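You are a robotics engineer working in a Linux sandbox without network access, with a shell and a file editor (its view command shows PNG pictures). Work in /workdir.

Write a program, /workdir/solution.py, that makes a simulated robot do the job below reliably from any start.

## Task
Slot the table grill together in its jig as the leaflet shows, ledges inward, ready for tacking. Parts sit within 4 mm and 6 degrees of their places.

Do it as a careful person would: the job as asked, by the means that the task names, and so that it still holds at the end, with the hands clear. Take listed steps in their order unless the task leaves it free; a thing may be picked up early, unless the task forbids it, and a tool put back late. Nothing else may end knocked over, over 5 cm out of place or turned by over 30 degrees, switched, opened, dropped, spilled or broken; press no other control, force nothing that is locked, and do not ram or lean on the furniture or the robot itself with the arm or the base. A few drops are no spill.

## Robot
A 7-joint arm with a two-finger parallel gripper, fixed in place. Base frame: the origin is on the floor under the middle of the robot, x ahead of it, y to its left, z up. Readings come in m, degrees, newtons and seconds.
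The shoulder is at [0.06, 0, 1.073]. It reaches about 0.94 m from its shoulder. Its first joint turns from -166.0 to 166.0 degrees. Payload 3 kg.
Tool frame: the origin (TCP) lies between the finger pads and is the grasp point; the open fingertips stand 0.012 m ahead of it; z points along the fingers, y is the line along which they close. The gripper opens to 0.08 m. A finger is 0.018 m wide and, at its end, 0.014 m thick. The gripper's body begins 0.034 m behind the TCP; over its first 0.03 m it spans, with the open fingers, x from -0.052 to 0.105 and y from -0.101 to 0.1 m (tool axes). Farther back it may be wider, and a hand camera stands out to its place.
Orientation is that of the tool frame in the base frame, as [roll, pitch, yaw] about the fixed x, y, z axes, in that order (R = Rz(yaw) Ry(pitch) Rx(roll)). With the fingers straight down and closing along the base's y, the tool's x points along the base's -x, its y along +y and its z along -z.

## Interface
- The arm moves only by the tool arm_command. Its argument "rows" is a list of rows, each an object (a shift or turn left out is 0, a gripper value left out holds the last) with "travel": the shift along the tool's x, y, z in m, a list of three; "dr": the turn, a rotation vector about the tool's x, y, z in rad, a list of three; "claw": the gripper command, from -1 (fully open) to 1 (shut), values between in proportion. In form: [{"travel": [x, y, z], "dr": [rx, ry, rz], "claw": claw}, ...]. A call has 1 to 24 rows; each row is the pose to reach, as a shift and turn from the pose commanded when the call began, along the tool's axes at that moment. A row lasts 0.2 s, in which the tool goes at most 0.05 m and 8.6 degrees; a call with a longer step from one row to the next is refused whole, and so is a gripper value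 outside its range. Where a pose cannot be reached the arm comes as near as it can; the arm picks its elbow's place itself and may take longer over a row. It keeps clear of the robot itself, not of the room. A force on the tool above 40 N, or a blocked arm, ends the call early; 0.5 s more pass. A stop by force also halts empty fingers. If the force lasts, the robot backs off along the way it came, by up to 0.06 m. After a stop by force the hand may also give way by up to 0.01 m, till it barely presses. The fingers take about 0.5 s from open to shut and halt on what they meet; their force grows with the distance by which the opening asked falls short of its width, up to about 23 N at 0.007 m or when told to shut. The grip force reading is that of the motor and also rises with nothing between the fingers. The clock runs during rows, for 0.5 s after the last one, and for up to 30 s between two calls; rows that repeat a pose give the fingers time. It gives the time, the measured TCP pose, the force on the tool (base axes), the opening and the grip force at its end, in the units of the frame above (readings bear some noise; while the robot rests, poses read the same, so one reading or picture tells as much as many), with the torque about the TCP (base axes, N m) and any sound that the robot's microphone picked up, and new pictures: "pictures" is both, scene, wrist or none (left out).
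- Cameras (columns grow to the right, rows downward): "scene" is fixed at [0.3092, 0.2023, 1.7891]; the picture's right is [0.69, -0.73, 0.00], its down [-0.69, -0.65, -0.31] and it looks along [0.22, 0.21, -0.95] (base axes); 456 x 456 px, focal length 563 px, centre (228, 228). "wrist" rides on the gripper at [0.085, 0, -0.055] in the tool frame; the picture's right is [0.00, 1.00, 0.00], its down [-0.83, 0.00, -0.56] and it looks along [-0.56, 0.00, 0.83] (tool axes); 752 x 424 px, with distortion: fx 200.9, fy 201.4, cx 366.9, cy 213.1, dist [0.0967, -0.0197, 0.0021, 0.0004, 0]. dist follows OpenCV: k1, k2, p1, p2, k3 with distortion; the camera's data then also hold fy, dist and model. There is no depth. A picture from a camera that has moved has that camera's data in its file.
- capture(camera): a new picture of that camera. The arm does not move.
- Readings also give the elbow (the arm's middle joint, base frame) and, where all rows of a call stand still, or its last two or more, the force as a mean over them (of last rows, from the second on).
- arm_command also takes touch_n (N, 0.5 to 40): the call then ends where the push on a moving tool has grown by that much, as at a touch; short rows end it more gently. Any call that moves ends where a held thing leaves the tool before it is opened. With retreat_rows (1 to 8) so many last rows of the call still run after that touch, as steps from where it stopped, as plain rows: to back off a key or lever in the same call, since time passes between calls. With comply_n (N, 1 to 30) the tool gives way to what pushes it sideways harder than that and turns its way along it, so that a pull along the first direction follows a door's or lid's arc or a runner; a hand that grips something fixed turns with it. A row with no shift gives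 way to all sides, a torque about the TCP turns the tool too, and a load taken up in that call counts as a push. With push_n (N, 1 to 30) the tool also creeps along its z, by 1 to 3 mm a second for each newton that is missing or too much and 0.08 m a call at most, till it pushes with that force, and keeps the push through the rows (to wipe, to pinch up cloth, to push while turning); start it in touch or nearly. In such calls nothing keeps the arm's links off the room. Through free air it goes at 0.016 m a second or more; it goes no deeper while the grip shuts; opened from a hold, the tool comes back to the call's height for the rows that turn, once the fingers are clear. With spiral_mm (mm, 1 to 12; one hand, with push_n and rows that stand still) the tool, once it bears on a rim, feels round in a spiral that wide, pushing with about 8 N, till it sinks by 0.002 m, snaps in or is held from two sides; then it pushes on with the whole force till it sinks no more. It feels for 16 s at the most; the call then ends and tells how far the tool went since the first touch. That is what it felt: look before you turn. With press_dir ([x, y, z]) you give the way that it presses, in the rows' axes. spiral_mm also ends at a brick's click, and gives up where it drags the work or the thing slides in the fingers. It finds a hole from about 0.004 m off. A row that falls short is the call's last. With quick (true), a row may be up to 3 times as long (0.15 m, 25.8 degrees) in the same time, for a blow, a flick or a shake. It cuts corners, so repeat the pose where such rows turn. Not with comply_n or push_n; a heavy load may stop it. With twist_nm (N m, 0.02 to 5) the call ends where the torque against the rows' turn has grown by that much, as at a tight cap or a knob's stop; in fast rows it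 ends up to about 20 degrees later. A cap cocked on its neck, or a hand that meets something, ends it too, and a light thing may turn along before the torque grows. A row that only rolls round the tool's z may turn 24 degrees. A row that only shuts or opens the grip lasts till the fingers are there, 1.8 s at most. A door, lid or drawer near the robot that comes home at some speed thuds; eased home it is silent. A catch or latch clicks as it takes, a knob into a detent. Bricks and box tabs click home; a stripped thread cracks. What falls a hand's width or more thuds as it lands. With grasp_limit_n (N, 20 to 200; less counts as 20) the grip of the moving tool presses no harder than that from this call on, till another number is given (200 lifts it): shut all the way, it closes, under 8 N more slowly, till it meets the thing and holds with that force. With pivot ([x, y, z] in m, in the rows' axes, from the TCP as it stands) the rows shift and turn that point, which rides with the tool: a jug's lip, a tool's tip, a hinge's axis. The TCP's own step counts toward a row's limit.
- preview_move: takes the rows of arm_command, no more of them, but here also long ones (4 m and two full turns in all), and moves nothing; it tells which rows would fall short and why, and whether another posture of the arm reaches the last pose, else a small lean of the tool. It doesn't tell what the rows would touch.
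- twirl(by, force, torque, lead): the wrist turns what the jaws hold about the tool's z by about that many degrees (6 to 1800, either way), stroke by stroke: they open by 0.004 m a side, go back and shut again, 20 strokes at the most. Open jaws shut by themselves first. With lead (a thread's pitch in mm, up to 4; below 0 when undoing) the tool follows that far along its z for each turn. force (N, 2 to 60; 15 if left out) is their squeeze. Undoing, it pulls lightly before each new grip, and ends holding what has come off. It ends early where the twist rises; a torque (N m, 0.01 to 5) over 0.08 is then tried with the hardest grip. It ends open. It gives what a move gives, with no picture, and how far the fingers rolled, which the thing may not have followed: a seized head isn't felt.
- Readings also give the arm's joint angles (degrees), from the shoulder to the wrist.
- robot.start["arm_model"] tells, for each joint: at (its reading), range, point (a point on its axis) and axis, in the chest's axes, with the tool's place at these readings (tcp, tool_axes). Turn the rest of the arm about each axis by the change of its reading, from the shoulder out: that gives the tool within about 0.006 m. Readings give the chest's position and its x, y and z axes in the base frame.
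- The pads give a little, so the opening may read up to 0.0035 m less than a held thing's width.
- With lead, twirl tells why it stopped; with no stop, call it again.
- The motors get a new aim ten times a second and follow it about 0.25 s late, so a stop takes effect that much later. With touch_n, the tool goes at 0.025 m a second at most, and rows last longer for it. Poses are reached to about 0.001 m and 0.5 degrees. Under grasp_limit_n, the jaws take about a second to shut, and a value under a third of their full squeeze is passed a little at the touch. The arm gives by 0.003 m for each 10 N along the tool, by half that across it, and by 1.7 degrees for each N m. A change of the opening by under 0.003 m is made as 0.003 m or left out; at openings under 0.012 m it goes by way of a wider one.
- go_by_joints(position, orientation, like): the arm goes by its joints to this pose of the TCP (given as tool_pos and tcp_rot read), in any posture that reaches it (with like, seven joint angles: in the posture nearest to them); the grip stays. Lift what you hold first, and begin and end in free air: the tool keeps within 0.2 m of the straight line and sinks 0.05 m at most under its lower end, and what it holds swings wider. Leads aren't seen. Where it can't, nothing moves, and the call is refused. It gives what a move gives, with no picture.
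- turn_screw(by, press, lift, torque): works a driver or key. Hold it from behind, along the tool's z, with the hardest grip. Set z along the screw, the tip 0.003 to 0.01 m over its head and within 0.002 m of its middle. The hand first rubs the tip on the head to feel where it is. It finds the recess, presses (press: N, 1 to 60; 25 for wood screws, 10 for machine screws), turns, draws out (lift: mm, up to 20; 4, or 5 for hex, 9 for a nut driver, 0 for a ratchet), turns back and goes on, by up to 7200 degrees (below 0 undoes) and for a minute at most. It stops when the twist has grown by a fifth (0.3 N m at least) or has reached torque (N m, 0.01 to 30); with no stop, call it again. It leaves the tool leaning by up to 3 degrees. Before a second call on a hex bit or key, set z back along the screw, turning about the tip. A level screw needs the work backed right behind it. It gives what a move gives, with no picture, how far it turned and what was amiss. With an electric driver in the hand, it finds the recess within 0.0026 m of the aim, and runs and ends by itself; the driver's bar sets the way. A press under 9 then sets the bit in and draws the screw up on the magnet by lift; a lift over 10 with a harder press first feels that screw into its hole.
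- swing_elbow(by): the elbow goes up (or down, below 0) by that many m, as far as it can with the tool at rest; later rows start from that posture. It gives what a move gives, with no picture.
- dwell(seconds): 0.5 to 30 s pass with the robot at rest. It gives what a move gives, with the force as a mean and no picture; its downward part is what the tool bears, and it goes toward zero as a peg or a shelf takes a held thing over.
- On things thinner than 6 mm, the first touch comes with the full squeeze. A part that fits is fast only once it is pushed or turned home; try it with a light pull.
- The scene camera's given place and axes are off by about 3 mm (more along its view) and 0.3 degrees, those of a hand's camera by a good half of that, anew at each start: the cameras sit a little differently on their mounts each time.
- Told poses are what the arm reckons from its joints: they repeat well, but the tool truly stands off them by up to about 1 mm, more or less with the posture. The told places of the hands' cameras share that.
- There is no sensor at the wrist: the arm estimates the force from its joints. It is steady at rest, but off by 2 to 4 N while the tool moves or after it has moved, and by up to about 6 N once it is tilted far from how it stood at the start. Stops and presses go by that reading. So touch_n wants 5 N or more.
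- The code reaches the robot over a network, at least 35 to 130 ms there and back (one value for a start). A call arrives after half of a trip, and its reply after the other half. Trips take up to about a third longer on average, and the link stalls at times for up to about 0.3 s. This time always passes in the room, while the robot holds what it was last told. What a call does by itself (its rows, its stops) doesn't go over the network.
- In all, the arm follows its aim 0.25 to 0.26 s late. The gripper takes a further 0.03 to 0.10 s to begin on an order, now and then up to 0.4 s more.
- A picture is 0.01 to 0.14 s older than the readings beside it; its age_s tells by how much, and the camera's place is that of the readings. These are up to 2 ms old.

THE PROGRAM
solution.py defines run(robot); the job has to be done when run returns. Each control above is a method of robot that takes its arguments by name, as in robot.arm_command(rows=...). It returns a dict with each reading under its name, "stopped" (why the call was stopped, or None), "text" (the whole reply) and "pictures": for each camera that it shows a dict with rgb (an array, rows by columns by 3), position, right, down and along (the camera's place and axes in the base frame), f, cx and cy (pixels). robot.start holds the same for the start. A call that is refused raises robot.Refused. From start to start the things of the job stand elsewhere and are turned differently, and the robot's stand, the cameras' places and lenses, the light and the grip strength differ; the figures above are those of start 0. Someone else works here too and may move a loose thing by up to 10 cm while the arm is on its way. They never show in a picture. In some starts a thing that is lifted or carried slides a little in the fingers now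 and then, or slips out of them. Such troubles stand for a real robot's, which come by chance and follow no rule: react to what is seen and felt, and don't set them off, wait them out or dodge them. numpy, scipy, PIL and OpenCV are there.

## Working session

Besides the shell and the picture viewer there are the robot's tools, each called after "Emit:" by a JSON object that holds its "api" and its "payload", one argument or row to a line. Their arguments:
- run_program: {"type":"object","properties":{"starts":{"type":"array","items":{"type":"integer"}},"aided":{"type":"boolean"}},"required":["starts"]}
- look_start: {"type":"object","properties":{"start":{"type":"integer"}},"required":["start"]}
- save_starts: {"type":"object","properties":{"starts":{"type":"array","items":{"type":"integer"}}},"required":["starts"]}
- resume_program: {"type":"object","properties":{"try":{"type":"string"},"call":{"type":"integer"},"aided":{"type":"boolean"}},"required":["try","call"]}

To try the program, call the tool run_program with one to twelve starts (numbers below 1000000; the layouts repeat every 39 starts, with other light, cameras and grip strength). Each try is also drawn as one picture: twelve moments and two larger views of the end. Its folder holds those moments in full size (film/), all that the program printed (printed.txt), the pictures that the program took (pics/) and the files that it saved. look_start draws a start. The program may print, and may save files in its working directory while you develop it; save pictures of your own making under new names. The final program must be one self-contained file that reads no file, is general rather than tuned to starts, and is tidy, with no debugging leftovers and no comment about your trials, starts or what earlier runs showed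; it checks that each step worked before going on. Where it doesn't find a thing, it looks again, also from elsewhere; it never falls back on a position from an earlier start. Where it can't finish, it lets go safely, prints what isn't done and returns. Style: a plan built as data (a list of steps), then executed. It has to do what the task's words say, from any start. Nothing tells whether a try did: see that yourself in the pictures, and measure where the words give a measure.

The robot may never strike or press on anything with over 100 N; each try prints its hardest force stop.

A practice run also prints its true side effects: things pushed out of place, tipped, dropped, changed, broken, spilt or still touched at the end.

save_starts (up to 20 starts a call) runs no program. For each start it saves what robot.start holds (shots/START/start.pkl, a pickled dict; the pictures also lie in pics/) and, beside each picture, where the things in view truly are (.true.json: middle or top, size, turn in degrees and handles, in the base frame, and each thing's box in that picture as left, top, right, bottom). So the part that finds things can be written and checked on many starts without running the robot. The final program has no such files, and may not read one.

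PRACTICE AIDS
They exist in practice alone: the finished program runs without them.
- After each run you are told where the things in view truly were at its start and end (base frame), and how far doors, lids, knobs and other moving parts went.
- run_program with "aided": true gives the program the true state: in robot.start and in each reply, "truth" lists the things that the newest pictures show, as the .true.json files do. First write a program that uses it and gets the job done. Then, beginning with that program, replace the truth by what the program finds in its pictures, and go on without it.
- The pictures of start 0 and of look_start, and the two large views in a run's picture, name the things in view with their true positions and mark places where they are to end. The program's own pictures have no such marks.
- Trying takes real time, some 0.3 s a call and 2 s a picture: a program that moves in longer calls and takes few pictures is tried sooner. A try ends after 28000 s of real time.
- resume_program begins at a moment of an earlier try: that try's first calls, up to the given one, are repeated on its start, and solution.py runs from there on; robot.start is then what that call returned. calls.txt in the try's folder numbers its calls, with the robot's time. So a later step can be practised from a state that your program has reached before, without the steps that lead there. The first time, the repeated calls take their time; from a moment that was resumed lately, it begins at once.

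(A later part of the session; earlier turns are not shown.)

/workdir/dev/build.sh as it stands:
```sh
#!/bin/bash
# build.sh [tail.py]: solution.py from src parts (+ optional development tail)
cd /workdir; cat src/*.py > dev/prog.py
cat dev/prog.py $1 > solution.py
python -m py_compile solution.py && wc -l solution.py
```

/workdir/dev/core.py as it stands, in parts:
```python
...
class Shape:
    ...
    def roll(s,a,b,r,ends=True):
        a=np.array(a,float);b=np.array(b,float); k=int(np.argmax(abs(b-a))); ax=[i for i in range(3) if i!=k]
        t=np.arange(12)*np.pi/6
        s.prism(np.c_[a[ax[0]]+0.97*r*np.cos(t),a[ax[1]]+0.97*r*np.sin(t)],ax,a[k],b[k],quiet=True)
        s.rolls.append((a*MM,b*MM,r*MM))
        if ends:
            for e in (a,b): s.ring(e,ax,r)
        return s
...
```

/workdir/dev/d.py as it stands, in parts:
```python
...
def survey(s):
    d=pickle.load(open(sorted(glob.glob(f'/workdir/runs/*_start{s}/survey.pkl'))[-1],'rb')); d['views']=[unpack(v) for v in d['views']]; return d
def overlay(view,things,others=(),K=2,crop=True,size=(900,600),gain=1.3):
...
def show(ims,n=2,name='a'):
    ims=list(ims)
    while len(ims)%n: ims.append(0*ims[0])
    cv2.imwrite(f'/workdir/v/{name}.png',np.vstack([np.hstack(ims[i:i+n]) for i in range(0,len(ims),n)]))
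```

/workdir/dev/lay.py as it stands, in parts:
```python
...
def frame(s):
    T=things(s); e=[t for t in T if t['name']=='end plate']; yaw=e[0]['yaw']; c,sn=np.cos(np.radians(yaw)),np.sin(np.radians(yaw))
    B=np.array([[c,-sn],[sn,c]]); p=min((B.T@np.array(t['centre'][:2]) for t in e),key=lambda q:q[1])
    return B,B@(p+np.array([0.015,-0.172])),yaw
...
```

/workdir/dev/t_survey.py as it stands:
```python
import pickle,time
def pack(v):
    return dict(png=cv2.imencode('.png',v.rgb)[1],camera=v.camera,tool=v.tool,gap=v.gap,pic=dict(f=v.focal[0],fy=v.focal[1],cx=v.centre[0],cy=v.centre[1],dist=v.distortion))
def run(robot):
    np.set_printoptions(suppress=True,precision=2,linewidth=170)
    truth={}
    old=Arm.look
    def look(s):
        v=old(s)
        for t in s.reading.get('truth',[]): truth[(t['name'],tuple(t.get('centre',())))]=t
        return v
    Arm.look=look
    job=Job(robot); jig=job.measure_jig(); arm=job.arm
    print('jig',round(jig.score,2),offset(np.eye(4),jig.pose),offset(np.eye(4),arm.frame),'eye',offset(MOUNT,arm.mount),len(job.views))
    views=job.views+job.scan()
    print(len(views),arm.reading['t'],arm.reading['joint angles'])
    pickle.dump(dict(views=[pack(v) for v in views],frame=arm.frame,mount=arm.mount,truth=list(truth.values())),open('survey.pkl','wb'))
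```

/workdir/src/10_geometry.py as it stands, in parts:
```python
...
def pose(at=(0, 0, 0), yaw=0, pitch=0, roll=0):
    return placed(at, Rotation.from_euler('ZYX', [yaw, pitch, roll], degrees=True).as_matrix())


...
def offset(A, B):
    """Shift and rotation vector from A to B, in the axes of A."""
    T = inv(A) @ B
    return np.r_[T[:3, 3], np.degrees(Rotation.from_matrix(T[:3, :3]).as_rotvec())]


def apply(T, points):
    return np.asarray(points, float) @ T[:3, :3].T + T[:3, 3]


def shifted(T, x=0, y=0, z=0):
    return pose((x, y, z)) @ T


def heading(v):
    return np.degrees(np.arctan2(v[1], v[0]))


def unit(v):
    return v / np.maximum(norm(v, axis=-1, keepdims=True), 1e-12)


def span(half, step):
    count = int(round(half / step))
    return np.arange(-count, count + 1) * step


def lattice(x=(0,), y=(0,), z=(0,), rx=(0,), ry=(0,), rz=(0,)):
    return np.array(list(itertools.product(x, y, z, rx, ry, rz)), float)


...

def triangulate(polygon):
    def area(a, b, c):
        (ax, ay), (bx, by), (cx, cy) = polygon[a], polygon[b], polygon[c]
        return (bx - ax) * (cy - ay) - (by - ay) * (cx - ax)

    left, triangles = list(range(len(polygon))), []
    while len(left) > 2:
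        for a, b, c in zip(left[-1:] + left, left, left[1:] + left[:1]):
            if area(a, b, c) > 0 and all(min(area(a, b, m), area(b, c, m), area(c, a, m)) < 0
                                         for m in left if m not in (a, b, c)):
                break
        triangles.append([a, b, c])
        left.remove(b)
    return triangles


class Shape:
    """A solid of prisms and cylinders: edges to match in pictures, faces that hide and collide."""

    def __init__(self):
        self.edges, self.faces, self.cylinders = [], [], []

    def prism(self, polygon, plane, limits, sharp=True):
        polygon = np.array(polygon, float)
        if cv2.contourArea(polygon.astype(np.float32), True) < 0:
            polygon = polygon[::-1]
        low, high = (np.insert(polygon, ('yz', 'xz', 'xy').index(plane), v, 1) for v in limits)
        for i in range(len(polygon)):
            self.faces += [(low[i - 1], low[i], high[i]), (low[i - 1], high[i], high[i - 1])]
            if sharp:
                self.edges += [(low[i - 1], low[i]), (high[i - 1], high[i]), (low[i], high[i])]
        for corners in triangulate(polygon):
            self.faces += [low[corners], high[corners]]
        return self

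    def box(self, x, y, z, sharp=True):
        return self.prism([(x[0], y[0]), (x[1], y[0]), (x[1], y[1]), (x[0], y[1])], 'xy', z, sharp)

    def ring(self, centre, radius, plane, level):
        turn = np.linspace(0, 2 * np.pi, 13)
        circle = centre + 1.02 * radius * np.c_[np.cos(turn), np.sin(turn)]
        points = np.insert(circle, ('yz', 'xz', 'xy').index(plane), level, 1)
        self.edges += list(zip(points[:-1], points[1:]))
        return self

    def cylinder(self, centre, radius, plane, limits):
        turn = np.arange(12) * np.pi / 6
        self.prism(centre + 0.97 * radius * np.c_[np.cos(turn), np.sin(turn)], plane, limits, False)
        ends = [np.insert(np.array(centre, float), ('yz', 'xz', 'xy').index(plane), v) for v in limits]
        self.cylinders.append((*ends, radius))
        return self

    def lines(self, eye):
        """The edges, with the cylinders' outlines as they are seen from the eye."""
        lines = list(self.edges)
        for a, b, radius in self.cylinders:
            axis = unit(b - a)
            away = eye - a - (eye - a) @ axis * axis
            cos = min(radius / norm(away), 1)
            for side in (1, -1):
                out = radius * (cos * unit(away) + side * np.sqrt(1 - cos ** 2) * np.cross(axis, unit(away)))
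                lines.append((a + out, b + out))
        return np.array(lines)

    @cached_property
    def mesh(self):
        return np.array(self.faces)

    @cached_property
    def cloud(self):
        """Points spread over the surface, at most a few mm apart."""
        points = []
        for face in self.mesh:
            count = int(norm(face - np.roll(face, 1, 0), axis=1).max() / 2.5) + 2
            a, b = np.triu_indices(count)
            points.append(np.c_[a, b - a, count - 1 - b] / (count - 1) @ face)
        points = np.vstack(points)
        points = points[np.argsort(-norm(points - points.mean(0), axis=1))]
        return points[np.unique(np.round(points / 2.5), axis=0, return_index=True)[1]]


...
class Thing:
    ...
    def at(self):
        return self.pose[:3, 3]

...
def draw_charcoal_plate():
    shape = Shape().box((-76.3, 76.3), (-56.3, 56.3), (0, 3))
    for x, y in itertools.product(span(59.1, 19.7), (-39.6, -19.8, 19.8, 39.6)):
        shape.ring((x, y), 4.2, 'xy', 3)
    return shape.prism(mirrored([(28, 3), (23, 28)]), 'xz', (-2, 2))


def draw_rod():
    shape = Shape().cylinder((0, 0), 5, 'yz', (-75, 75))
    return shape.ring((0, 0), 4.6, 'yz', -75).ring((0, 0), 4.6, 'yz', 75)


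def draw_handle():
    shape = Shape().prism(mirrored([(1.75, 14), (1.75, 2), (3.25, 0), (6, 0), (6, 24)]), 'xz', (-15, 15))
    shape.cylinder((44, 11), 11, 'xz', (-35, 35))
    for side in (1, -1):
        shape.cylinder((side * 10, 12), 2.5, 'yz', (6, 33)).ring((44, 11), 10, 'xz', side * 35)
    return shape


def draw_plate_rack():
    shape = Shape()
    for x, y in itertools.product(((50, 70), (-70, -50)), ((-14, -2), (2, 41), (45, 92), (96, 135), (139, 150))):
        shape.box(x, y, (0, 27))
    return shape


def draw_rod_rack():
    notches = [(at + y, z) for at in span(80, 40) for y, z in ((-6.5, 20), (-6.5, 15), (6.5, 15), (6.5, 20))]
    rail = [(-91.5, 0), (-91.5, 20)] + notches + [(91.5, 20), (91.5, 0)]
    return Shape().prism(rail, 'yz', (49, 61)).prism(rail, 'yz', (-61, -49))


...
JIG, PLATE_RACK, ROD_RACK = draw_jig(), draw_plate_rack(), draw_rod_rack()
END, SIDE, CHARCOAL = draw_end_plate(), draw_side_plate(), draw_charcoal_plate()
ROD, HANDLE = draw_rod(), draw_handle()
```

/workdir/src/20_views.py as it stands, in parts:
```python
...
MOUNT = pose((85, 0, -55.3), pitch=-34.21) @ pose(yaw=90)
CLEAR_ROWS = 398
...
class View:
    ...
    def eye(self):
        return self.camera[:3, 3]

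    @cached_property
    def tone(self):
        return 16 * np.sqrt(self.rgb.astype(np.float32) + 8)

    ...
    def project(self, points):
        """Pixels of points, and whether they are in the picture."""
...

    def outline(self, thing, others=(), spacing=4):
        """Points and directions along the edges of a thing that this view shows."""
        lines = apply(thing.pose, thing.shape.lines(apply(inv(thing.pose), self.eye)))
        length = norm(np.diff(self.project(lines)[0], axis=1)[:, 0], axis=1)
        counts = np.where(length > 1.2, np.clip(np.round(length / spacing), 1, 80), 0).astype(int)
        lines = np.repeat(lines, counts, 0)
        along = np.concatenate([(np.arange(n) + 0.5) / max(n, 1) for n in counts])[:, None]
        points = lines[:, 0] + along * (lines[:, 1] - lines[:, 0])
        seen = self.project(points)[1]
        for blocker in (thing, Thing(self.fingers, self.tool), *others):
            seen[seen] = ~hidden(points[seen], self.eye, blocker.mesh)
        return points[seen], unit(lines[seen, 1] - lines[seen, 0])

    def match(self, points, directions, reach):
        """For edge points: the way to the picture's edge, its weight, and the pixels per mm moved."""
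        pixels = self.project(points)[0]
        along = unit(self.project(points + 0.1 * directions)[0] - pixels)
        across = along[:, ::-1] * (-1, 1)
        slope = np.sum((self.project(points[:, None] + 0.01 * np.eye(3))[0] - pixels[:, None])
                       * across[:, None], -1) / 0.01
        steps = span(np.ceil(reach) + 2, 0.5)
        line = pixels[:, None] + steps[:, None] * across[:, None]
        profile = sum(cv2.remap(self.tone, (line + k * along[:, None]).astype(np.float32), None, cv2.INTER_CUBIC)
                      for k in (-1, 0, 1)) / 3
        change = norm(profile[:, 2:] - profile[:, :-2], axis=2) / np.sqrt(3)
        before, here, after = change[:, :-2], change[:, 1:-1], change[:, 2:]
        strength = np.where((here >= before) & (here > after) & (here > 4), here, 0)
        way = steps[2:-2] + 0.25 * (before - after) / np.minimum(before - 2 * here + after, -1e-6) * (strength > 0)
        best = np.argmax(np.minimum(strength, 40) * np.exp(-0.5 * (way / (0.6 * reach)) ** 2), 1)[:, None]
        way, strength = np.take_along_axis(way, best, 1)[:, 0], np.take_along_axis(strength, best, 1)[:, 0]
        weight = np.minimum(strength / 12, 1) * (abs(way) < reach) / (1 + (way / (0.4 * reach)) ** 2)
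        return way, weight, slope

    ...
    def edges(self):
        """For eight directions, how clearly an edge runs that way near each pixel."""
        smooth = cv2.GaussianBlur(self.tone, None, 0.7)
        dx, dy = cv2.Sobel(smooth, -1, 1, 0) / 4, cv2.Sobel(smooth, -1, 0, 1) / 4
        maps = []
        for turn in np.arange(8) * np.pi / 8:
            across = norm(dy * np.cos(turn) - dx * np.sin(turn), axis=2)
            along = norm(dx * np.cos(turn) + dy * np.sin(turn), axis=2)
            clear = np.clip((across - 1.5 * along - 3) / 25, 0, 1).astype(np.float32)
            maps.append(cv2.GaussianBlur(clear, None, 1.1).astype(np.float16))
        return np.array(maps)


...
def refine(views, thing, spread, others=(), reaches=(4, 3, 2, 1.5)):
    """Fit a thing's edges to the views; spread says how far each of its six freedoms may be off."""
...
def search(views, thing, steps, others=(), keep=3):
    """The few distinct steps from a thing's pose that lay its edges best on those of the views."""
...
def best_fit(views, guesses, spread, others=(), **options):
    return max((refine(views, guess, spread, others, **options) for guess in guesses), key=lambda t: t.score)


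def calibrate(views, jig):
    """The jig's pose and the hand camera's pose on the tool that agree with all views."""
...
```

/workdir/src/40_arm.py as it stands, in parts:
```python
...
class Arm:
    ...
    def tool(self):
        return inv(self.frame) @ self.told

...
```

View /workdir/v/a.png

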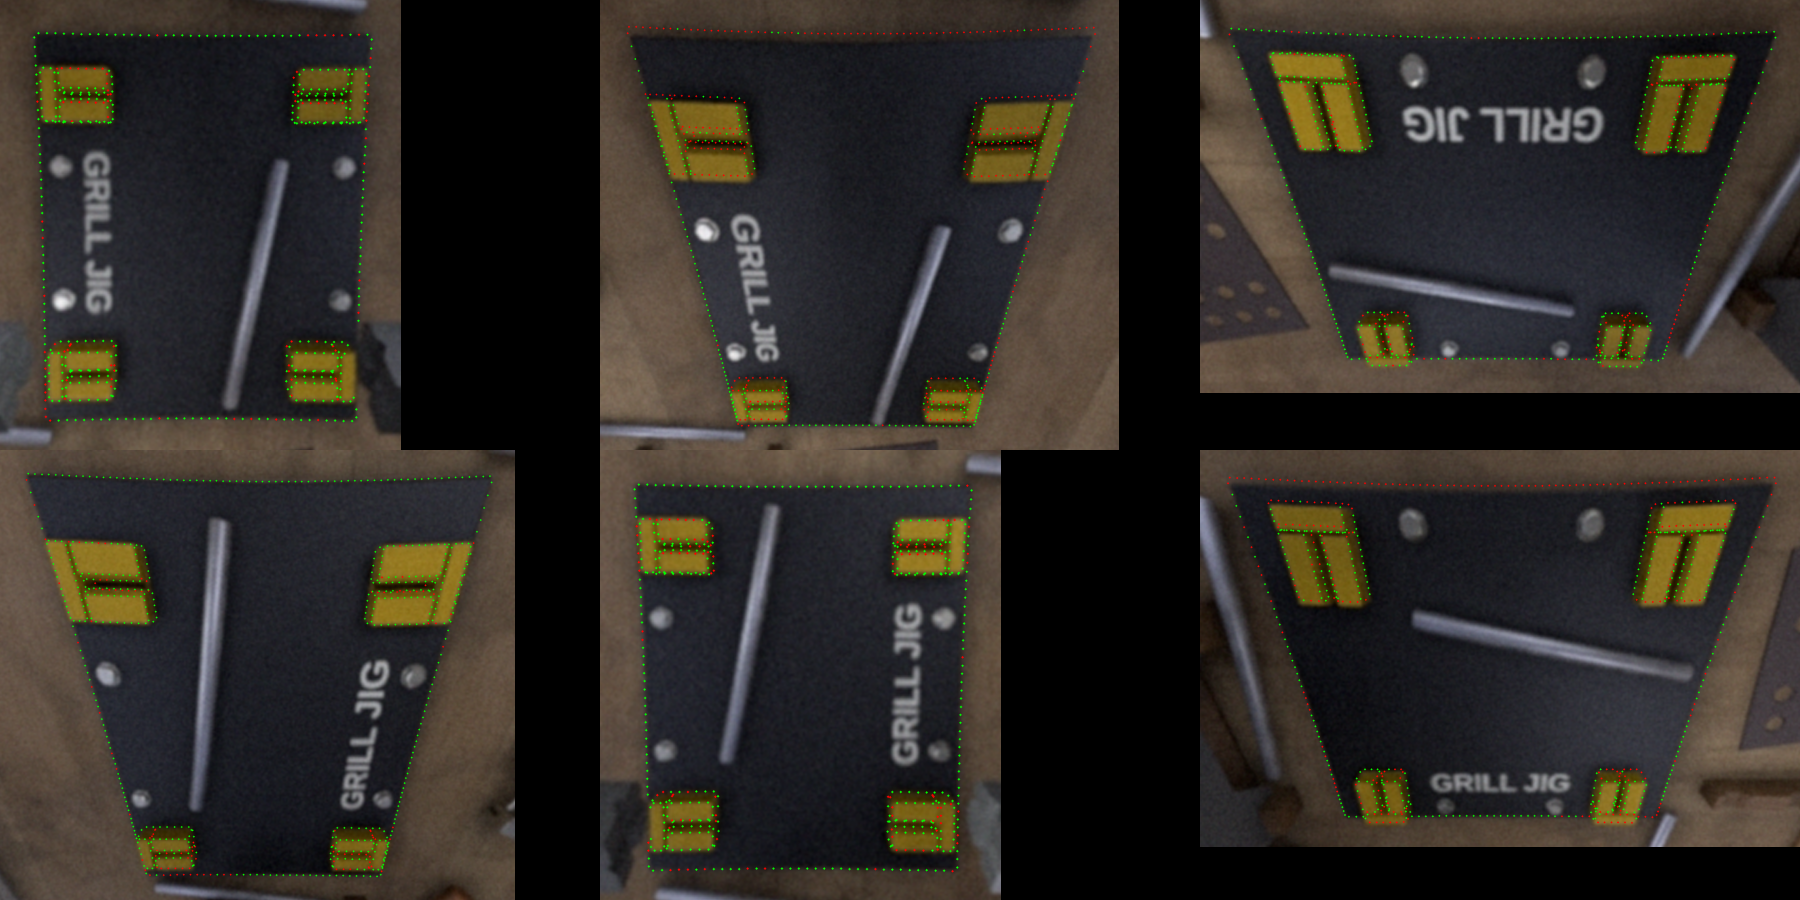

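```bash
cd /workdir; python - <<'E'
import re
p='src/10_geometry.py'; s=open(p).read()
old=s[s.index('class Shape:'):s.index('    @cached_property\n    def mesh')]
new='''class Shape:
    """A solid of prisms and cylinders: edges to match in pictures, faces that hide and collide."""

    def __init__(self):
        self.edges, self.faces, self.cylinders = [], [], []

    def prism(self, polygon, plane, limits, sharp=True):
        """Each edge is kept as its two ends and the normals of the two faces that meet in it."""
        polygon = np.array(polygon, float)
        if cv2.contourArea(polygon.astype(np.float32), True) < 0:
            polygon = polygon[::-1]
        low, high = (lifted(polygon, plane, level) for level in sorted(limits))
        walls = lifted(unit(polygon - np.roll(polygon, 1, 0))[:, ::-1] * (1, -1), plane, 0)
        top = unit(high[0] - low[0])
        for i in range(len(polygon)):
            self.faces += [(low[i - 1], low[i], high[i]), (low[i - 1], high[i], high[i - 1])]
            if sharp:
                self.edges += [(low[i - 1], low[i], walls[i], -top), (high[i - 1], high[i], walls[i], top),
                               (low[i - 1], high[i - 1], walls[i - 1], walls[i])]
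        for corners in triangulate(polygon):
            self.faces += [low[corners], high[corners]]
        return self

    def box(self, x, y, z, sharp=True):
        return self.prism([(x[0], y[0]), (x[1], y[0]), (x[1], y[1]), (x[0], y[1])], 'xy', z, sharp)

    def ring(self, centre, radius, plane, level, facing=1):
        """A round edge on a face that looks along the plane's axis (facing 1) or against it (-1)."""
        turn = np.linspace(0, 2 * np.pi, 13)
        spokes = np.c_[np.cos(turn), np.sin(turn)]
        points, walls = lifted(centre + 1.02 * abs(radius) * spokes, plane, level), lifted(spokes, plane, 0)
        top = lifted([(0, 0)], plane, facing)[0]
        self.edges += [(points[i], points[i + 1], (walls[i] + walls[i + 1]) * radius, top) for i in range(12)]
        return self

    def cylinder(self, centre, radius, plane, limits):
        turn = np.arange(12) * np.pi / 6
        self.prism(centre + 0.97 * radius * np.c_[np.cos(turn), np.sin(turn)], plane, limits, False)
        self.cylinders.append((*(lifted([centre], plane, level)[0] for level in limits), radius))
        return self

    @cached_property
    def edge_table(self):
        return np.array(self.edges)

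    def lines(self, eye):
        """The edges that face the eye, and for each whether it is an outline rather than a crease."""
        edges = self.edge_table
        facing = (np.sum((eye - edges[:, :1]) * edges[:, 2:], 2) > 0).sum(1)
        lines, outline = list(edges[facing > 0, :2]), list(facing[facing > 0] == 1)
        for a, b, radius in self.cylinders:
            axis = unit(b - a)
            away = eye - a - (eye - a) @ axis * axis
            cos = min(radius / norm(away), 1)
            for side in (1, -1):
                out = radius * (cos * unit(away) + side * np.sqrt(1 - cos ** 2) * np.cross(axis, unit(away)))
                lines.append((a + out, b + out))
                outline.append(True)
        return np.array(lines), np.array(outline)

'''
s=s.replace(old,new)
s=s.replace('''def triangulate(polygon):''','''def lifted(flat, plane, level):
    """Points of a plane ('yz', 'xz' or 'xy') at a level along the third axis."""
    return np.insert(np.array(flat, float), ('yz', 'xz', 'xy').index(plane), level, 1)


def triangulate(polygon):''')
s=s.replace("shape.ring((x, y), 4.2, 'xy', 3)","shape.ring((x, y), -4.2, 'xy', 3)")
s=s.replace("ring((0, 0), 4.6, 'yz', -75)","ring((0, 0), 4.6, 'yz', -75, -1)").replace("ring((44, 11), 10, 'xz', side * 35)","ring((44, 11), 10, 'xz', side * 35, side)")
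open(p,'w').write(s)
p='src/20_views.py'; s=open(p).read()
s=s.replace('''    def outline(self, thing, others=(), spacing=4):
        """Points and directions along the edges of a thing that this view shows."""
        lines = apply(thing.pose, thing.shape.lines(apply(inv(thing.pose), self.eye)))
''','''    def outline(self, thing, others=(), creases=False, spacing=4):
        """Points and directions along the outlines (and creases) of a thing that this view shows."""
        lines, outer = thing.shape.lines(apply(inv(thing.pose), self.eye))
        lines = apply(thing.pose, lines[outer | creases])
''')
s=s.replace('''    def tone(self):
        return 16 * np.sqrt(self.rgb.astype(np.float32) + 8)''','''    def colour(self):
        return self.rgb.astype(np.float32)''')
s=s.replace("cv2.remap(self.tone,","cv2.remap(self.colour,")
s=s.replace("change = norm(profile[:, 2:] - profile[:, :-2], axis=2) / np.sqrt(3)","change = norm(profile[:, 2:] - profile[:, :-2], axis=2) * 4.6 / np.sqrt(profile.mean((1, 2)) + 10)[:, None]")
s=s.replace("cv2.GaussianBlur(self.tone, None, 0.7)","cv2.GaussianBlur(16 * np.sqrt(self.colour + 8), None, 0.7)")
open(p,'w').write(s)
E
dev/build.sh dev/t_survey.py
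cat > /tmp/a.py <<'E'
import sys; sys.path.insert(0,'dev')
from d import *
for s in (35,24,0,7):
  d=survey(s); V=d['views'][:7]; T=np.eye(4)
  for z in (3,-3):
    t=time.time(); j,m=calibrate(V,pose((0,0,z))); print(s,z,round(j.score,2),offset(np.eye(4),d['frame']@j.pose),offset(MOUNT,m))
  for v in V:
    v.camera=v.tool@m
    f=refine([v],j,[5,5,5,2,2,2],reaches=(3,3,2,2,1.5,1.5)); print('   ',round(f.score,2),offset(j.pose,f.pose))
  if s==35: show([overlay(v,[j],K=4,size=(600,450)) for v in V[1:]],3)
E
python /tmp/a.py
```

```text
656 solution.py
35 3 0.61 [449.26 435.   739.06  -0.     0.    45.01] [ 0.97 -4.43 -2.34 -0.25  0.06 -0.17]
35 -3 0.61 [449.25 435.   739.05  -0.01   0.    45.01] [ 0.97 -4.44 -2.33 -0.25  0.06 -0.17]
    0.57 [ 0.24  0.06 -0.44  0.11  0.04 -0.02]
    0.6 [-0.19 -0.06 -0.13 -0.2   0.15  0.01]
    0.58 [-0.16 -0.01  0.32  0.13  0.13 -0.05]
    0.6 [0.06 0.08 0.04 0.08 0.01 0.03]
    0.61 [-0.05 -0.03 -0.05 -0.02 -0.16  0.01]
    0.59 [-0.07 -0.17 -0.01  0.23  0.13  0.02]
    0.58 [ 0.15  0.03  0.03 -0.08 -0.04 -0.01]
24 3 0.76 [413.71 470.32 739.66  -0.02  -0.    45.14] [-0.77 -0.65 -1.58 -0.3  -0.04 -0.15]
24 -3 0.75 [413.71 470.32 739.65  -0.02  -0.    45.14] [-0.78 -0.65 -1.58 -0.3  -0.03 -0.15]
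    0.81 [ 0.11  0.05 -0.15 -0.05 -0.04 -0.01]
    0.74 [-0.08  0.11 -0.03 -0.42  0.06  0.01]
    0.74 [ 0.08  0.1  -0.1   0.06  0.19 -0.02]
    0.78 [ 0.03 -0.09 -0.08 -0.03  0.02 -0.  ]
    0.76 [-0.01  0.11 -0.18 -0.08  0.16  0.01]
    0.73 [-0.02 -0.05  0.13  0.06  0.1   0.02]
    0.73 [ 0.06  0.03  0.17 -0.14 -0.1   0.01]
0 3 0.81 [520.23 434.76 739.8   -0.02  -0.    45.1 ] [ 0.88 -1.28  3.86 -0.1   0.01 -0.03]
0 -3 0.81 [520.23 434.76 739.79  -0.02  -0.    45.1 ] [ 0.88 -1.29  3.86 -0.11  0.01 -0.03]
    0.82 [-0.03 -0.05 -0.33 -0.05  0.    0.03]
    0.8 [ 0.01 -0.06 -0.18 -0.16  0.23 -0.01]
    0.78 [0.06 0.09 0.12 0.   0.14 0.02]
    0.82 [ 0.09  0.06 -0.03 -0.02 -0.03 -0.  ]
    0.77 [ 0.06  0.02  0.04 -0.08  0.1   0.  ]
    0.81 [-0.08  0.01  0.16 -0.01  0.09  0.  ]
    0.76 [ 0.09  0.1   0.04 -0.11 -0.   -0.03]
7 3 0.84 [484.59 470.35 739.89  -0.01  -0.02  45.13] [-1.35 -1.19 -0.07  0.02  0.08 -0.03]
7 -3 0.84 [484.59 470.35 739.89  -0.01  -0.02  45.13] [-1.35 -1.19 -0.06  0.02  0.08 -0.03]
    0.85 [-0.18 -0.02 -0.48 -0.01  0.04 -0.02]
    0.78 [-0.09  0.03  0.1  -0.18 -0.07 -0.  ]
    0.81 [ 0.05  0.    0.11 -0.03  0.02 -0.04]
    0.82 [ 0.14  0.09 -0.03 -0.07 -0.06  0.01]
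    0.82 [ 0.04  0.02  0.16 -0.05 -0.01 -0.01]
    0.81 [ 0.08  0.06  0.22 -0.02  0.03  0.01]
    0.83 [-0.07 -0.03 -0.16 -0.1  -0.11  0.04]
```

```bash
cd /workdir; cat > /tmp/a.py <<'E'
import sys; sys.path.insert(0,'dev')
from d import *
def cover(view,things):
    mask=np.zeros(view.rgb.shape[:2],np.uint8)
    for t in (Thing(view.fingers,view.tool),*things):
        px,ins=view.project(t.mesh)
        for f in np.round(px[ins.any(1)]).astype(np.int32): cv2.fillConvexPoly(mask,f,1)
    return cv2.dilate(mask,np.ones((5,5)))
ims=[]
for s in (0,7,24,35):
    d=survey(s); V=d['views']
    U,W=np.meshgrid(np.arange(260,-270,-1.5),np.arange(380,-540,-1.5),indexing='ij')
    P=np.dstack([U,W,0*U+7]); acc=0;ws=0; fa=0
    for v in V:
        px,ins=v.project(P); px=px.astype(np.float32); c=cv2.remap(v.colour,px,None,cv2.INTER_LINEAR); ins&=cv2.remap(cover(v,[]),px,None,cv2.INTER_NEAREST)==0
        D=norm(P-v.eye,axis=2); w=ins*(200/D)**4*((v.eye[2]/D)**4)
        wood=np.median(c[ins&(c[...,0]>1.25*c[...,2])],0); c=c/wood
        acc=acc+c*w[...,None]; ws=ws+w
    c=acc/(ws[...,None]+1e-9); print(s,wood)
    ims.append(np.clip(c*[120,95,70],0,255).astype(np.uint8)[...,::-1]); ims.append(cv2.cvtColor(np.clip(40+150*(c[...,2]-c[...,0]),0,255).astype(np.uint8),cv2.COLOR_GRAY2BGR))
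    ims.append(cv2.cvtColor(np.clip(100*np.sqrt(ws),0,255).astype(np.uint8),cv2.COLOR_GRAY2BGR))
show(ims,3)
E
python /tmp/a.py
```

```text
0 [108.19  89.38  70.62]
7 [119.61  97.75  73.09]
24 [100.63  85.06  68.38]
35 [72.1  60.   49.22]
```

View /workdir/v/a.png

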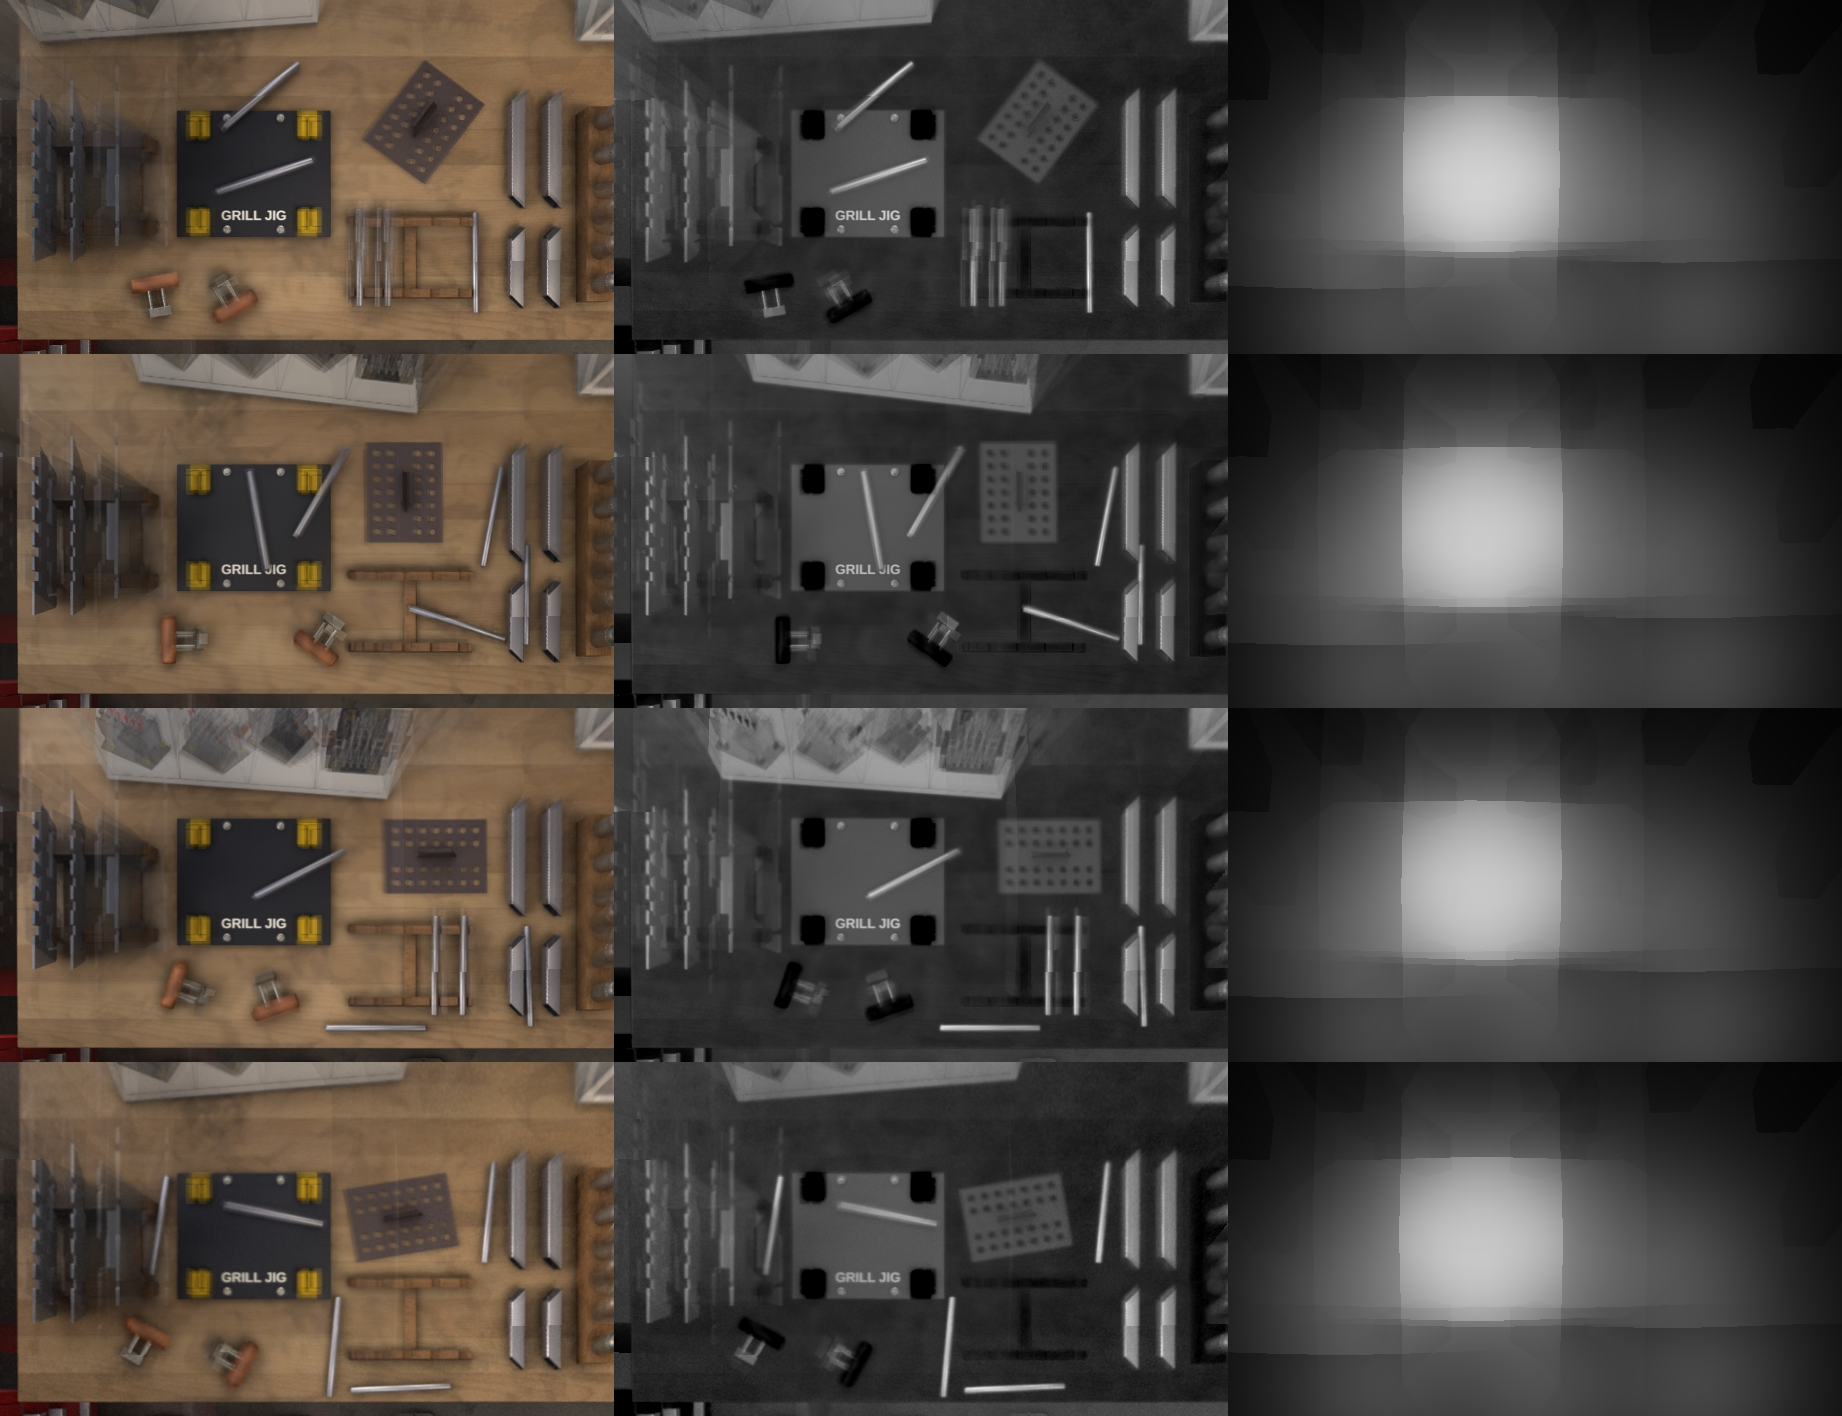

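```bash
cd /workdir; python - <<'E'
p='src/20_views.py'; s=open(p).read()
s=s.replace('''    @cached_property
    def fingers(self):''','''    @cached_property
    def tint(self):
        """Each pixel's colour as a multiple of that of the bench's wood."""
        red, green, blue = self.colour[:CLEAR_ROWS:4, ::4].transpose(2, 0, 1)
        wooden = (red > 1.2 * blue) & (green > 0.7 * red) & (green > 1.08 * blue) & (red > 35)
        return self.colour / np.median(np.c_[red[wooden], green[wooden], blue[wooden]] if wooden.any() else 90, 0)

    @cached_property
    def fingers(self):''')
s=s.replace('''    def outline(self, thing''','''    def covered(self, things):
        """The pixels that the fingers or these things fill."""
        mask = np.zeros(self.rgb.shape[:2], np.uint8)
        for thing in (Thing(self.fingers, self.tool), *things):
            corners, inside = self.project(thing.mesh)
            for face in np.round(corners[inside.any(1)]).astype(np.int32):
                cv2.fillConvexPoly(mask, face, 1)
        return cv2.dilate(mask, np.ones((5, 5)))

    def outline(self, thing''')
open(p,'w').write(s)
p='src/10_geometry.py'; s=open(p).read()
a=s.index('def draw_plate_rack'); b=s.index('def draw_rod_rack')
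s=s[:a]+'''def draw_plate_rack():
    """The part of the rack that holds one plate, in that plate's frame."""
    shape = Shape()
    for x, y in itertools.product(((50, 70), (-70, -50)), ((-14, -2), (2, 14))):
        shape.box(x, y, (-6, 21))
    return shape


'''+s[b:]
open(p,'w').write(s)
E
cat >> src/30_find.py <<'E'
CELL = 1.5
ON_BENCH = (8, 8, 0.3, 0.3, 0.3, 5)
STANDING = (8, 5, 1, 3, 1, 3)
LYING = (8, 5, 6, 0.1, 6, 5)


def mean(layer, length, width=CELL, x=0, y=0):
    """Means over a box of this length and width that lies (x, y) off each cell."""
    odd = [2 * int(size / CELL / 2) + 1 for size in (width, length)]
    return np.roll(cv2.blur(layer, odd), (-round(x / CELL), -round(y / CELL)), (0, 1))


def bar(layer, length, width, full):
    """How well a light bar of this size along x stands out from both its sides."""
    smooth = mean(layer, 12)
    sides = [np.min([mean(smooth, CELL, y=side * (width / 2 + k)) for k in (1, 2.5, 4)], 0) for side in (1, -1)]
    return mean(np.clip((mean(smooth, CELL, width / 2) - np.maximum(*sides)) / full, -0.3, 1), length)


def steel(layer):
    return layer[..., 2] - layer[..., 0]


def redness(layer):
    return 1 - (layer[..., 1] + 0.05) / (layer[..., 0] + 0.05)


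class Map:
    """The bench as seen from above, put together from views for any height."""

    def __init__(self, views, middle, half, known=()):
        self.views, self.known = views, known
        self.cells = np.dstack(np.meshgrid(*(m + span(h, CELL) for m, h in zip(middle, half)), indexing='ij'))
        self.masks = [view.covered(known) for view in views]

    def samples(self, height):
        """From each view the cells' tints at this height, and how much that view counts there."""
        points = np.dstack([self.cells, np.full(self.cells.shape[:2], height)])
        for view, mask in zip(self.views, self.masks):
            pixels, inside = view.project(points)
            pixels = pixels.astype(np.float32)
            inside &= cv2.remap(mask, pixels, None, cv2.INTER_NEAREST) == 0
            sharpness = (200 * (view.eye[2] - height) / np.sum((points - view.eye) ** 2, 2)) ** 4
            yield cv2.remap(view.tint, pixels, None, cv2.INTER_LINEAR), (inside * sharpness).astype(np.float32)

    def layer(self, height):
        total, weights = np.float32(1e-6), np.float32(1e-6)
        for tint, weight in self.samples(height):
            total, weights = total + tint * weight[..., None], weights + weight
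        return total / weights[..., None]

    def sweep(self, feature, respond, heights, turns, least, apart, most=8):
        """Poses at which respond(), tried at all these heights and turns, peaks above least."""
        shape = self.cells.shape[:2]
        size = int(np.hypot(*shape))
        best, found = np.zeros(shape, np.float32), np.zeros((*shape, 2))
        for height in heights:
            layer = feature(self.layer(height))
            for turn in turns:
                warp = cv2.getRotationMatrix2D((shape[1] / 2, shape[0] / 2), -turn, 1)
                warp[:, 2] += (size - shape[1]) / 2, (size - shape[0]) / 2
                response = cv2.warpAffine(respond(cv2.warpAffine(layer, warp, (size, size))), warp, shape[::-1],
                                          flags=cv2.INTER_LINEAR | cv2.WARP_INVERSE_MAP)
                found[response > best] = height, turn
                best = np.maximum(best, response)
        poses = []
        while best.max() > least and len(poses) < most:
            cell = np.unravel_index(np.argmax(best), shape)
            T = pose(np.r_[self.cells[cell], found[cell][0]], found[cell][1])
            poses.append((T, float(best.max())))
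            best[(abs((self.cells - T[:2, 3]) @ T[:2, :2]) < apart).all(2)] = 0
        return poses

    def nearest(self, T, count=5):
        views = [view for view in self.views if view.project(T[:3, 3])[1]]
        return sorted(views, key=lambda view: norm(view.eye - T[:3, 3]))[:count]

    def settle(self, guesses, steps, spread, others=()):
        """The best fit around these guesses."""
        views, others = self.nearest(guesses[0].pose), [*self.known, *others]
        guesses = [better for guess in guesses for better in search(views, guess, steps, others, 2)]
        return best_fit(views, guesses, spread, others, reaches=(3, 2, 1.5))

    def rods(self, heights=(5, 11, 17, 22)):
        steps = lattice(span(6, 3), span(3, 1.5), span(6, 3), ry=span(9, 3), rz=span(1.5, 1.5))
        rods = []
        for T, strength in self.sweep(steel, lambda layer: bar(layer, 150, 10, 0.35), heights,
                                      range(0, 180, 3), 0.2, (100, 9), 12):
            rod = self.settle([Thing(ROD, T)], steps, LYING)
            rod.strength = strength
            rods.append(rod)
        return rods

    def handles(self):
        def feature(layer):
            return np.dstack([np.clip((redness(layer) - 0.1) / 0.12, 0, 1), np.clip(steel(layer) / 0.2, 0, 1)])

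        def respond(layer):
            red, grey = layer[..., 0].copy(), layer[..., 1].copy()
            ends = mean(red, 14, 10, 44, 46) + mean(red, 14, 10, 44, -46)
            return (mean(red, 16, 66, 44) - ends - mean(red, 6, 66, 25)) * (0.6 + 0.4 * mean(grey, 34, 26, 11))

        handles = []
        for T, strength in self.sweep(feature, respond, [14], range(0, 360, 6), 0.2, (110, 45), 4):
            steps = lattice(span(6, 1.5), span(6, 1.5), rz=span(9, 3))
            handles.append(self.settle([Thing(HANDLE, shifted(T, z=-14))], steps, ON_BENCH))
            handles[-1].strength = strength
        return handles

    def charcoal_plates(self, height=0):
        def respond(layer):
            rim = [mean(layer, 140, 6, y=side * 51) - mean(layer, 140, 6, y=side * 62) for side in (1, -1)]
            rim += [mean(layer, 6, 100, side * 71) - mean(layer, 6, 100, side * 82) for side in (1, -1)]
            return np.mean(rim, 0) * mean(layer, 130, 24)

        plates = []
        for T, strength in self.sweep(lambda layer: np.clip(steel(layer) / 0.2, 0, 1), respond, [height + 3],
                                      range(0, 180, 4), 0.2, (90, 90), 2):
            steps = lattice(span(4.5, 1.5), span(4.5, 1.5), rz=span(4, 1))
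            plates.append(self.settle([Thing(CHARCOAL, shifted(T, z=-3))], steps, ON_BENCH))
            plates[-1].strength = strength
        return plates

    def standing_plates(self, shape, foot=6):
        length, height = np.ptp(shape.cloud, axis=0)[[0, 2]]
        plates = []
        for T, strength in self.sweep(steel, lambda layer: bar(layer, length, 3, 0.15), [foot + height],
                                      range(0, 180, 2), 0.2, (150, 15), 4):
            guesses = [Thing(shape, shifted(T, z=-height) @ pose(yaw=turn)) for turn in (0, 180)]
            steps = lattice(span(15, 1.5), span(4.5, 1.5), rx=span(2, 2), rz=span(1, 1))
            plates.append(self.settle(guesses, steps, STANDING))
            plates[-1].strength = strength
        return plates

    def rod_racks(self):
        def respond(layer):
            rails = [mean(layer, 9, 175, x) - mean(layer, 6, 175, x - 12) / 2 - mean(layer, 6, 175, x + 12) / 2
                     for x in (55, -55)]
            return np.minimum(*rails)

        racks = []
        for T, strength in self.sweep(lambda layer: np.clip(redness(layer) / 0.1, 0, 1), respond, [18],
                                      range(0, 180, 2), 0.1, (150, 150), 2):
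            steps = lattice(span(4.5, 1.5), span(15, 1.5), rz=span(2, 1))
            racks.append(self.settle([Thing(ROD_RACK, shifted(T, z=-18))], steps, ON_BENCH))
            racks[-1].strength = strength
        return racks


E
dev/build.sh dev/t_survey.py
cat >> dev/d.py <<'E'
NAMES={'grill rod':(ROD,(0,0,0)),'grill handle':(HANDLE,(24.5,0,12)),'charcoal plate':(CHARCOAL,(0,0,14)),'end plate':(END,(0,6,52.5)),'side plate':(SIDE,(0,0,32.5))}
def truth_of(d,shape):
    out=[]
    for t in d['truth']:
        if t['name'] in NAMES and NAMES[t['name']][0] is shape: out.append(inv(d['frame'])@pose(np.array(t['centre'])*1000,t.get('yaw',0))@pose(-np.array(NAMES[t['name']][1])))
    return out
def report(d,shape,things):
    TT=truth_of(d,shape); out=[]
    for t in things:
        e=min((offset(T,t.pose) for T in TT),key=lambda e:norm(e[:3]),default=None)
        ok=e is not None and norm(e[:3])<20
        out.append(f"{getattr(t,'strength',0):.2f}/{t.score:.2f}"+(f"[{e[0]:.1f} {e[1]:.1f} {e[2]:.1f} {(heading(t.pose[:,0])-heading(min(TT,key=lambda T:norm(T[:3,3]-t.at))[:,0])+90)%180-90:.1f}]" if ok else f" X({t.at[0]:.0f},{t.at[1]:.0f},{t.at[2]:.0f},{heading(t.pose[:,0]):.0f})"))
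    return f'({len(TT)}) '+'  '.join(out)
E
cat > /tmp/a.py <<'E'
import sys; sys.path.insert(0,'dev')
from d import *
for s in (0,7,24,35):
    d=survey(s); V=d['views']; t0=time.time()
    m=Map(V,(-10,-80),(260,440)); print('==',s)
    e=m.standing_plates(END); print('end',report(d,END,e),time.time()-t0)
    sd=m.standing_plates(SIDE); print('side',report(d,SIDE,sd),time.time()-t0)
    m=Map(V,(-10,-80),(260,440),[p for p in e[:2]+sd[:2]])
    print('rod',report(d,ROD,m.rods()),time.time()-t0)
    print('han',report(d,HANDLE,m.handles()),time.time()-t0)
    print('cha',report(d,CHARCOAL,m.charcoal_plates()),time.time()-t0)
    print('rack',report(d,ROD_RACK,m.rod_racks()),time.time()-t0)
E
python /tmp/a.py
```

```text
822 solution.py
== 0
end (2) 1.00/0.42[0.4 0.3 0.4 -0.0]  0.97/0.14 X(-21,237,7,1)  0.81/0.62[0.4 -0.5 0.5 -0.0]  0.77/0.11 X(-38,-351,5,180) 8.483127355575562
side (2) 0.98/0.15 X(-21,204,6,180)  0.96/0.35[0.4 0.3 0.1 0.0]  0.70/0.17 X(-101,-141,6,1)  0.66/0.38[-0.2 -0.7 0.3 0.0] 13.105616569519043
rod (5) 1.00/0.37[-0.7 -1.4 0.3 -0.9]  1.00/0.34[-0.4 -2.8 -1.6 1.2]  1.00/0.45[-0.0 -0.5 -0.7 0.1]  1.00/0.54[-1.2 0.2 -0.5 0.0]  0.98/0.56[-0.4 0.1 -0.7 -0.4]  0.72/0.26 X(142,-39,1,130)  0.66/0.22[0.1 6.0 -7.7 -0.5]  0.56/0.32[1.7 -6.3 -7.8 1.1]  0.53/0.25 X(-120,-166,2,173)  0.50/0.32 X(-64,10,7,90)  0.46/0.34 X(38,-440,22,1)  0.42/0.18 X(-200,-161,9,5) 24.042940616607666
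han (2) 0.69/0.54[-0.4 -0.2 -0.4 0.2]  0.69/0.55[0.2 0.9 -0.2 -0.4]  0.49/0.17 X(226,-493,0,-62)  0.40/0.14 X(-213,311,0,171) 26.177557229995728
cha (1) 0.84/0.70[-0.0 -0.2 -1.0 0.1]  0.36/0.16 X(21,-60,0,1) 28.150053024291992
rack (0) 0.47/0.55 X(-125,-235,0,0)  0.15/0.06 X(-69,318,0,105) 30.24405598640442
== 7
end (2) 1.00/0.15 X(-31,242,7,1)  0.99/0.26[-0.2 0.2 -0.1 -1.2]  0.95/0.17 X(-43,278,7,1)  0.89/0.66[0.1 0.3 0.7 0.1] 7.090875148773193
side (2) 1.00/0.36[-0.4 0.3 0.4 0.1]  0.85/0.40[-0.0 -0.5 0.7 0.2]  0.82/0.10 X(-1,205,6,1)  0.63/0.12 X(-18,185,7,-179) 12.659603357315063
rod (5) 1.00/0.33[-4.4 -0.4 -8.2 -1.4]  1.00/0.40[-1.2 0.9 -3.2 -0.1]  1.00/0.40[-0.6 0.5 -2.4 -0.7]  0.99/0.32[0.2 -0.3 -0.6 0.5]  0.68/0.29[-0.2 -3.8 3.6 -0.8]  0.61/0.48 X(37,-439,24,1)  0.61/0.45 X(37,-386,23,-0)  0.47/0.37 X(-81,-398,16,1)  0.41/0.15 X(83,-365,22,172)  0.41/0.31 X(-64,11,6,90)  0.37/0.21 X(-65,-347,-0,174)  0.37/0.24 X(-171,-439,23,0) 24.4213969707489
han (2) 0.69/0.63[-1.0 -0.3 -0.1 0.2]  0.66/0.53[-0.4 -0.6 -0.1 0.4]  0.48/0.11 X(232,-500,-0,-51)  0.43/0.11 X(-212,318,-0,173) 26.668997526168823
cha (1) 0.81/0.65[-0.1 -0.1 -0.8 0.5]  0.38/0.16 X(-20,59,1,-0) 28.743084192276
rack (0) 0.59/0.56 X(-125,-235,-0,0)  0.14/0.08 X(-194,172,-0,88) 31.08583903312683
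== 24
end (2) 1.00/0.17 X(-22,237,5,0)  0.98/0.33[-0.9 3.0 0.6 0.1]  0.97/0.14 X(-217,-200,6,91)  0.88/0.19 X(-44,278,7,-179) 8.157980918884277
side (2) 1.00/0.33[-0.8 0.1 0.4 0.2]  0.92/0.29 X(-217,-208,5,-90)  0.90/0.09 X(-0,205,6,-180)  0.77/0.37[-1.1 0.8 0.2 0.1] 12.440282344818115
rod (5) 1.00/0.34[0.2 -0.3 0.9 0.1]  1.00/0.35[-0.0 -0.3 0.1 0.0]  1.00/0.41[0.0 0.1 -0.7 0.1]  0.90/0.28[1.4 2.6 0.2 0.6]  0.68/0.25 X(-50,327,20,-1)  0.63/0.51 X(38,-440,23,0)  0.63/0.29 X(-46,330,15,2)  0.57/0.32[0.1 0.0 3.0 -1.6]  0.55/0.38 X(36,-386,24,-1)  0.52/0.26 X(43,328,-3,3)  0.48/0.23 X(56,325,24,0)  0.48/0.28 X(-64,10,5,90) 21.24773335456848
han (2) 0.73/0.46[-0.6 -0.7 -0.0 0.6]  0.72/0.55[0.3 0.6 -0.4 -0.2]  0.48/0.12 X(228,-496,-0,-69)  0.45/0.08 X(-212,318,-0,172) 23.077146530151367
cha (1) 0.81/0.60[-0.1 -0.1 -1.5 0.5]  0.45/0.17 X(197,-34,0,86) 24.608242750167847
rack (0) 0.52/0.45 X(-125,-235,0,0)  0.14/0.05 X(-218,300,-0,106) 26.240535020828247
== 35
end (2) 1.00/0.12 X(-32,238,6,1)  0.99/0.18 X(-226,-223,6,92)  0.98/0.23[-0.3 1.4 -1.7 -0.6]  0.95/0.40[-0.2 0.0 -1.5 0.2] 6.391885042190552
side (2) 1.00/0.22[1.2 0.2 -1.9 0.0]  0.94/0.07 X(-4,200,7,-0)  0.92/0.28 X(-226,-223,6,92)  0.74/0.30[-1.2 -3.8 -1.9 -0.0] 10.306139707565308
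rod (5) 1.00/0.23[1.7 0.4 -3.2 -0.9]  1.00/0.25[-0.5 0.2 -0.2 0.8]  0.99/0.25[-0.7 -0.7 -3.0 -0.2]  0.99/0.41[-0.2 0.8 -1.1 -0.4]  0.84/0.25[-0.6 4.1 7.6 -2.0]  0.84/0.21 X(24,209,25,175)  0.83/0.36 X(-231,-193,8,93)  0.60/0.14 X(-67,210,27,3)  0.56/0.35 X(37,-437,24,-1)  0.53/0.26 X(-49,328,17,-1)  0.50/0.33 X(32,-386,24,-1)  0.50/0.24 X(42,327,-3,1) 19.077635765075684
han (2) 0.76/0.34[0.5 0.8 -2.5 -0.3]  0.65/0.26[0.7 1.1 -2.5 -1.7]  0.49/0.10 X(229,-495,0,-66)  0.44/0.08 X(-214,311,-0,172) 20.920521020889282
cha (1) 0.85/0.44[-0.4 0.5 -3.5 -0.2]  0.36/0.14 X(44,-409,-0,-180) 22.568520545959473
rack (0) 0.59/0.29 X(-125,-235,0,0)  0.15/0.07 X(-95,280,0,75) 24.2632999420166
```

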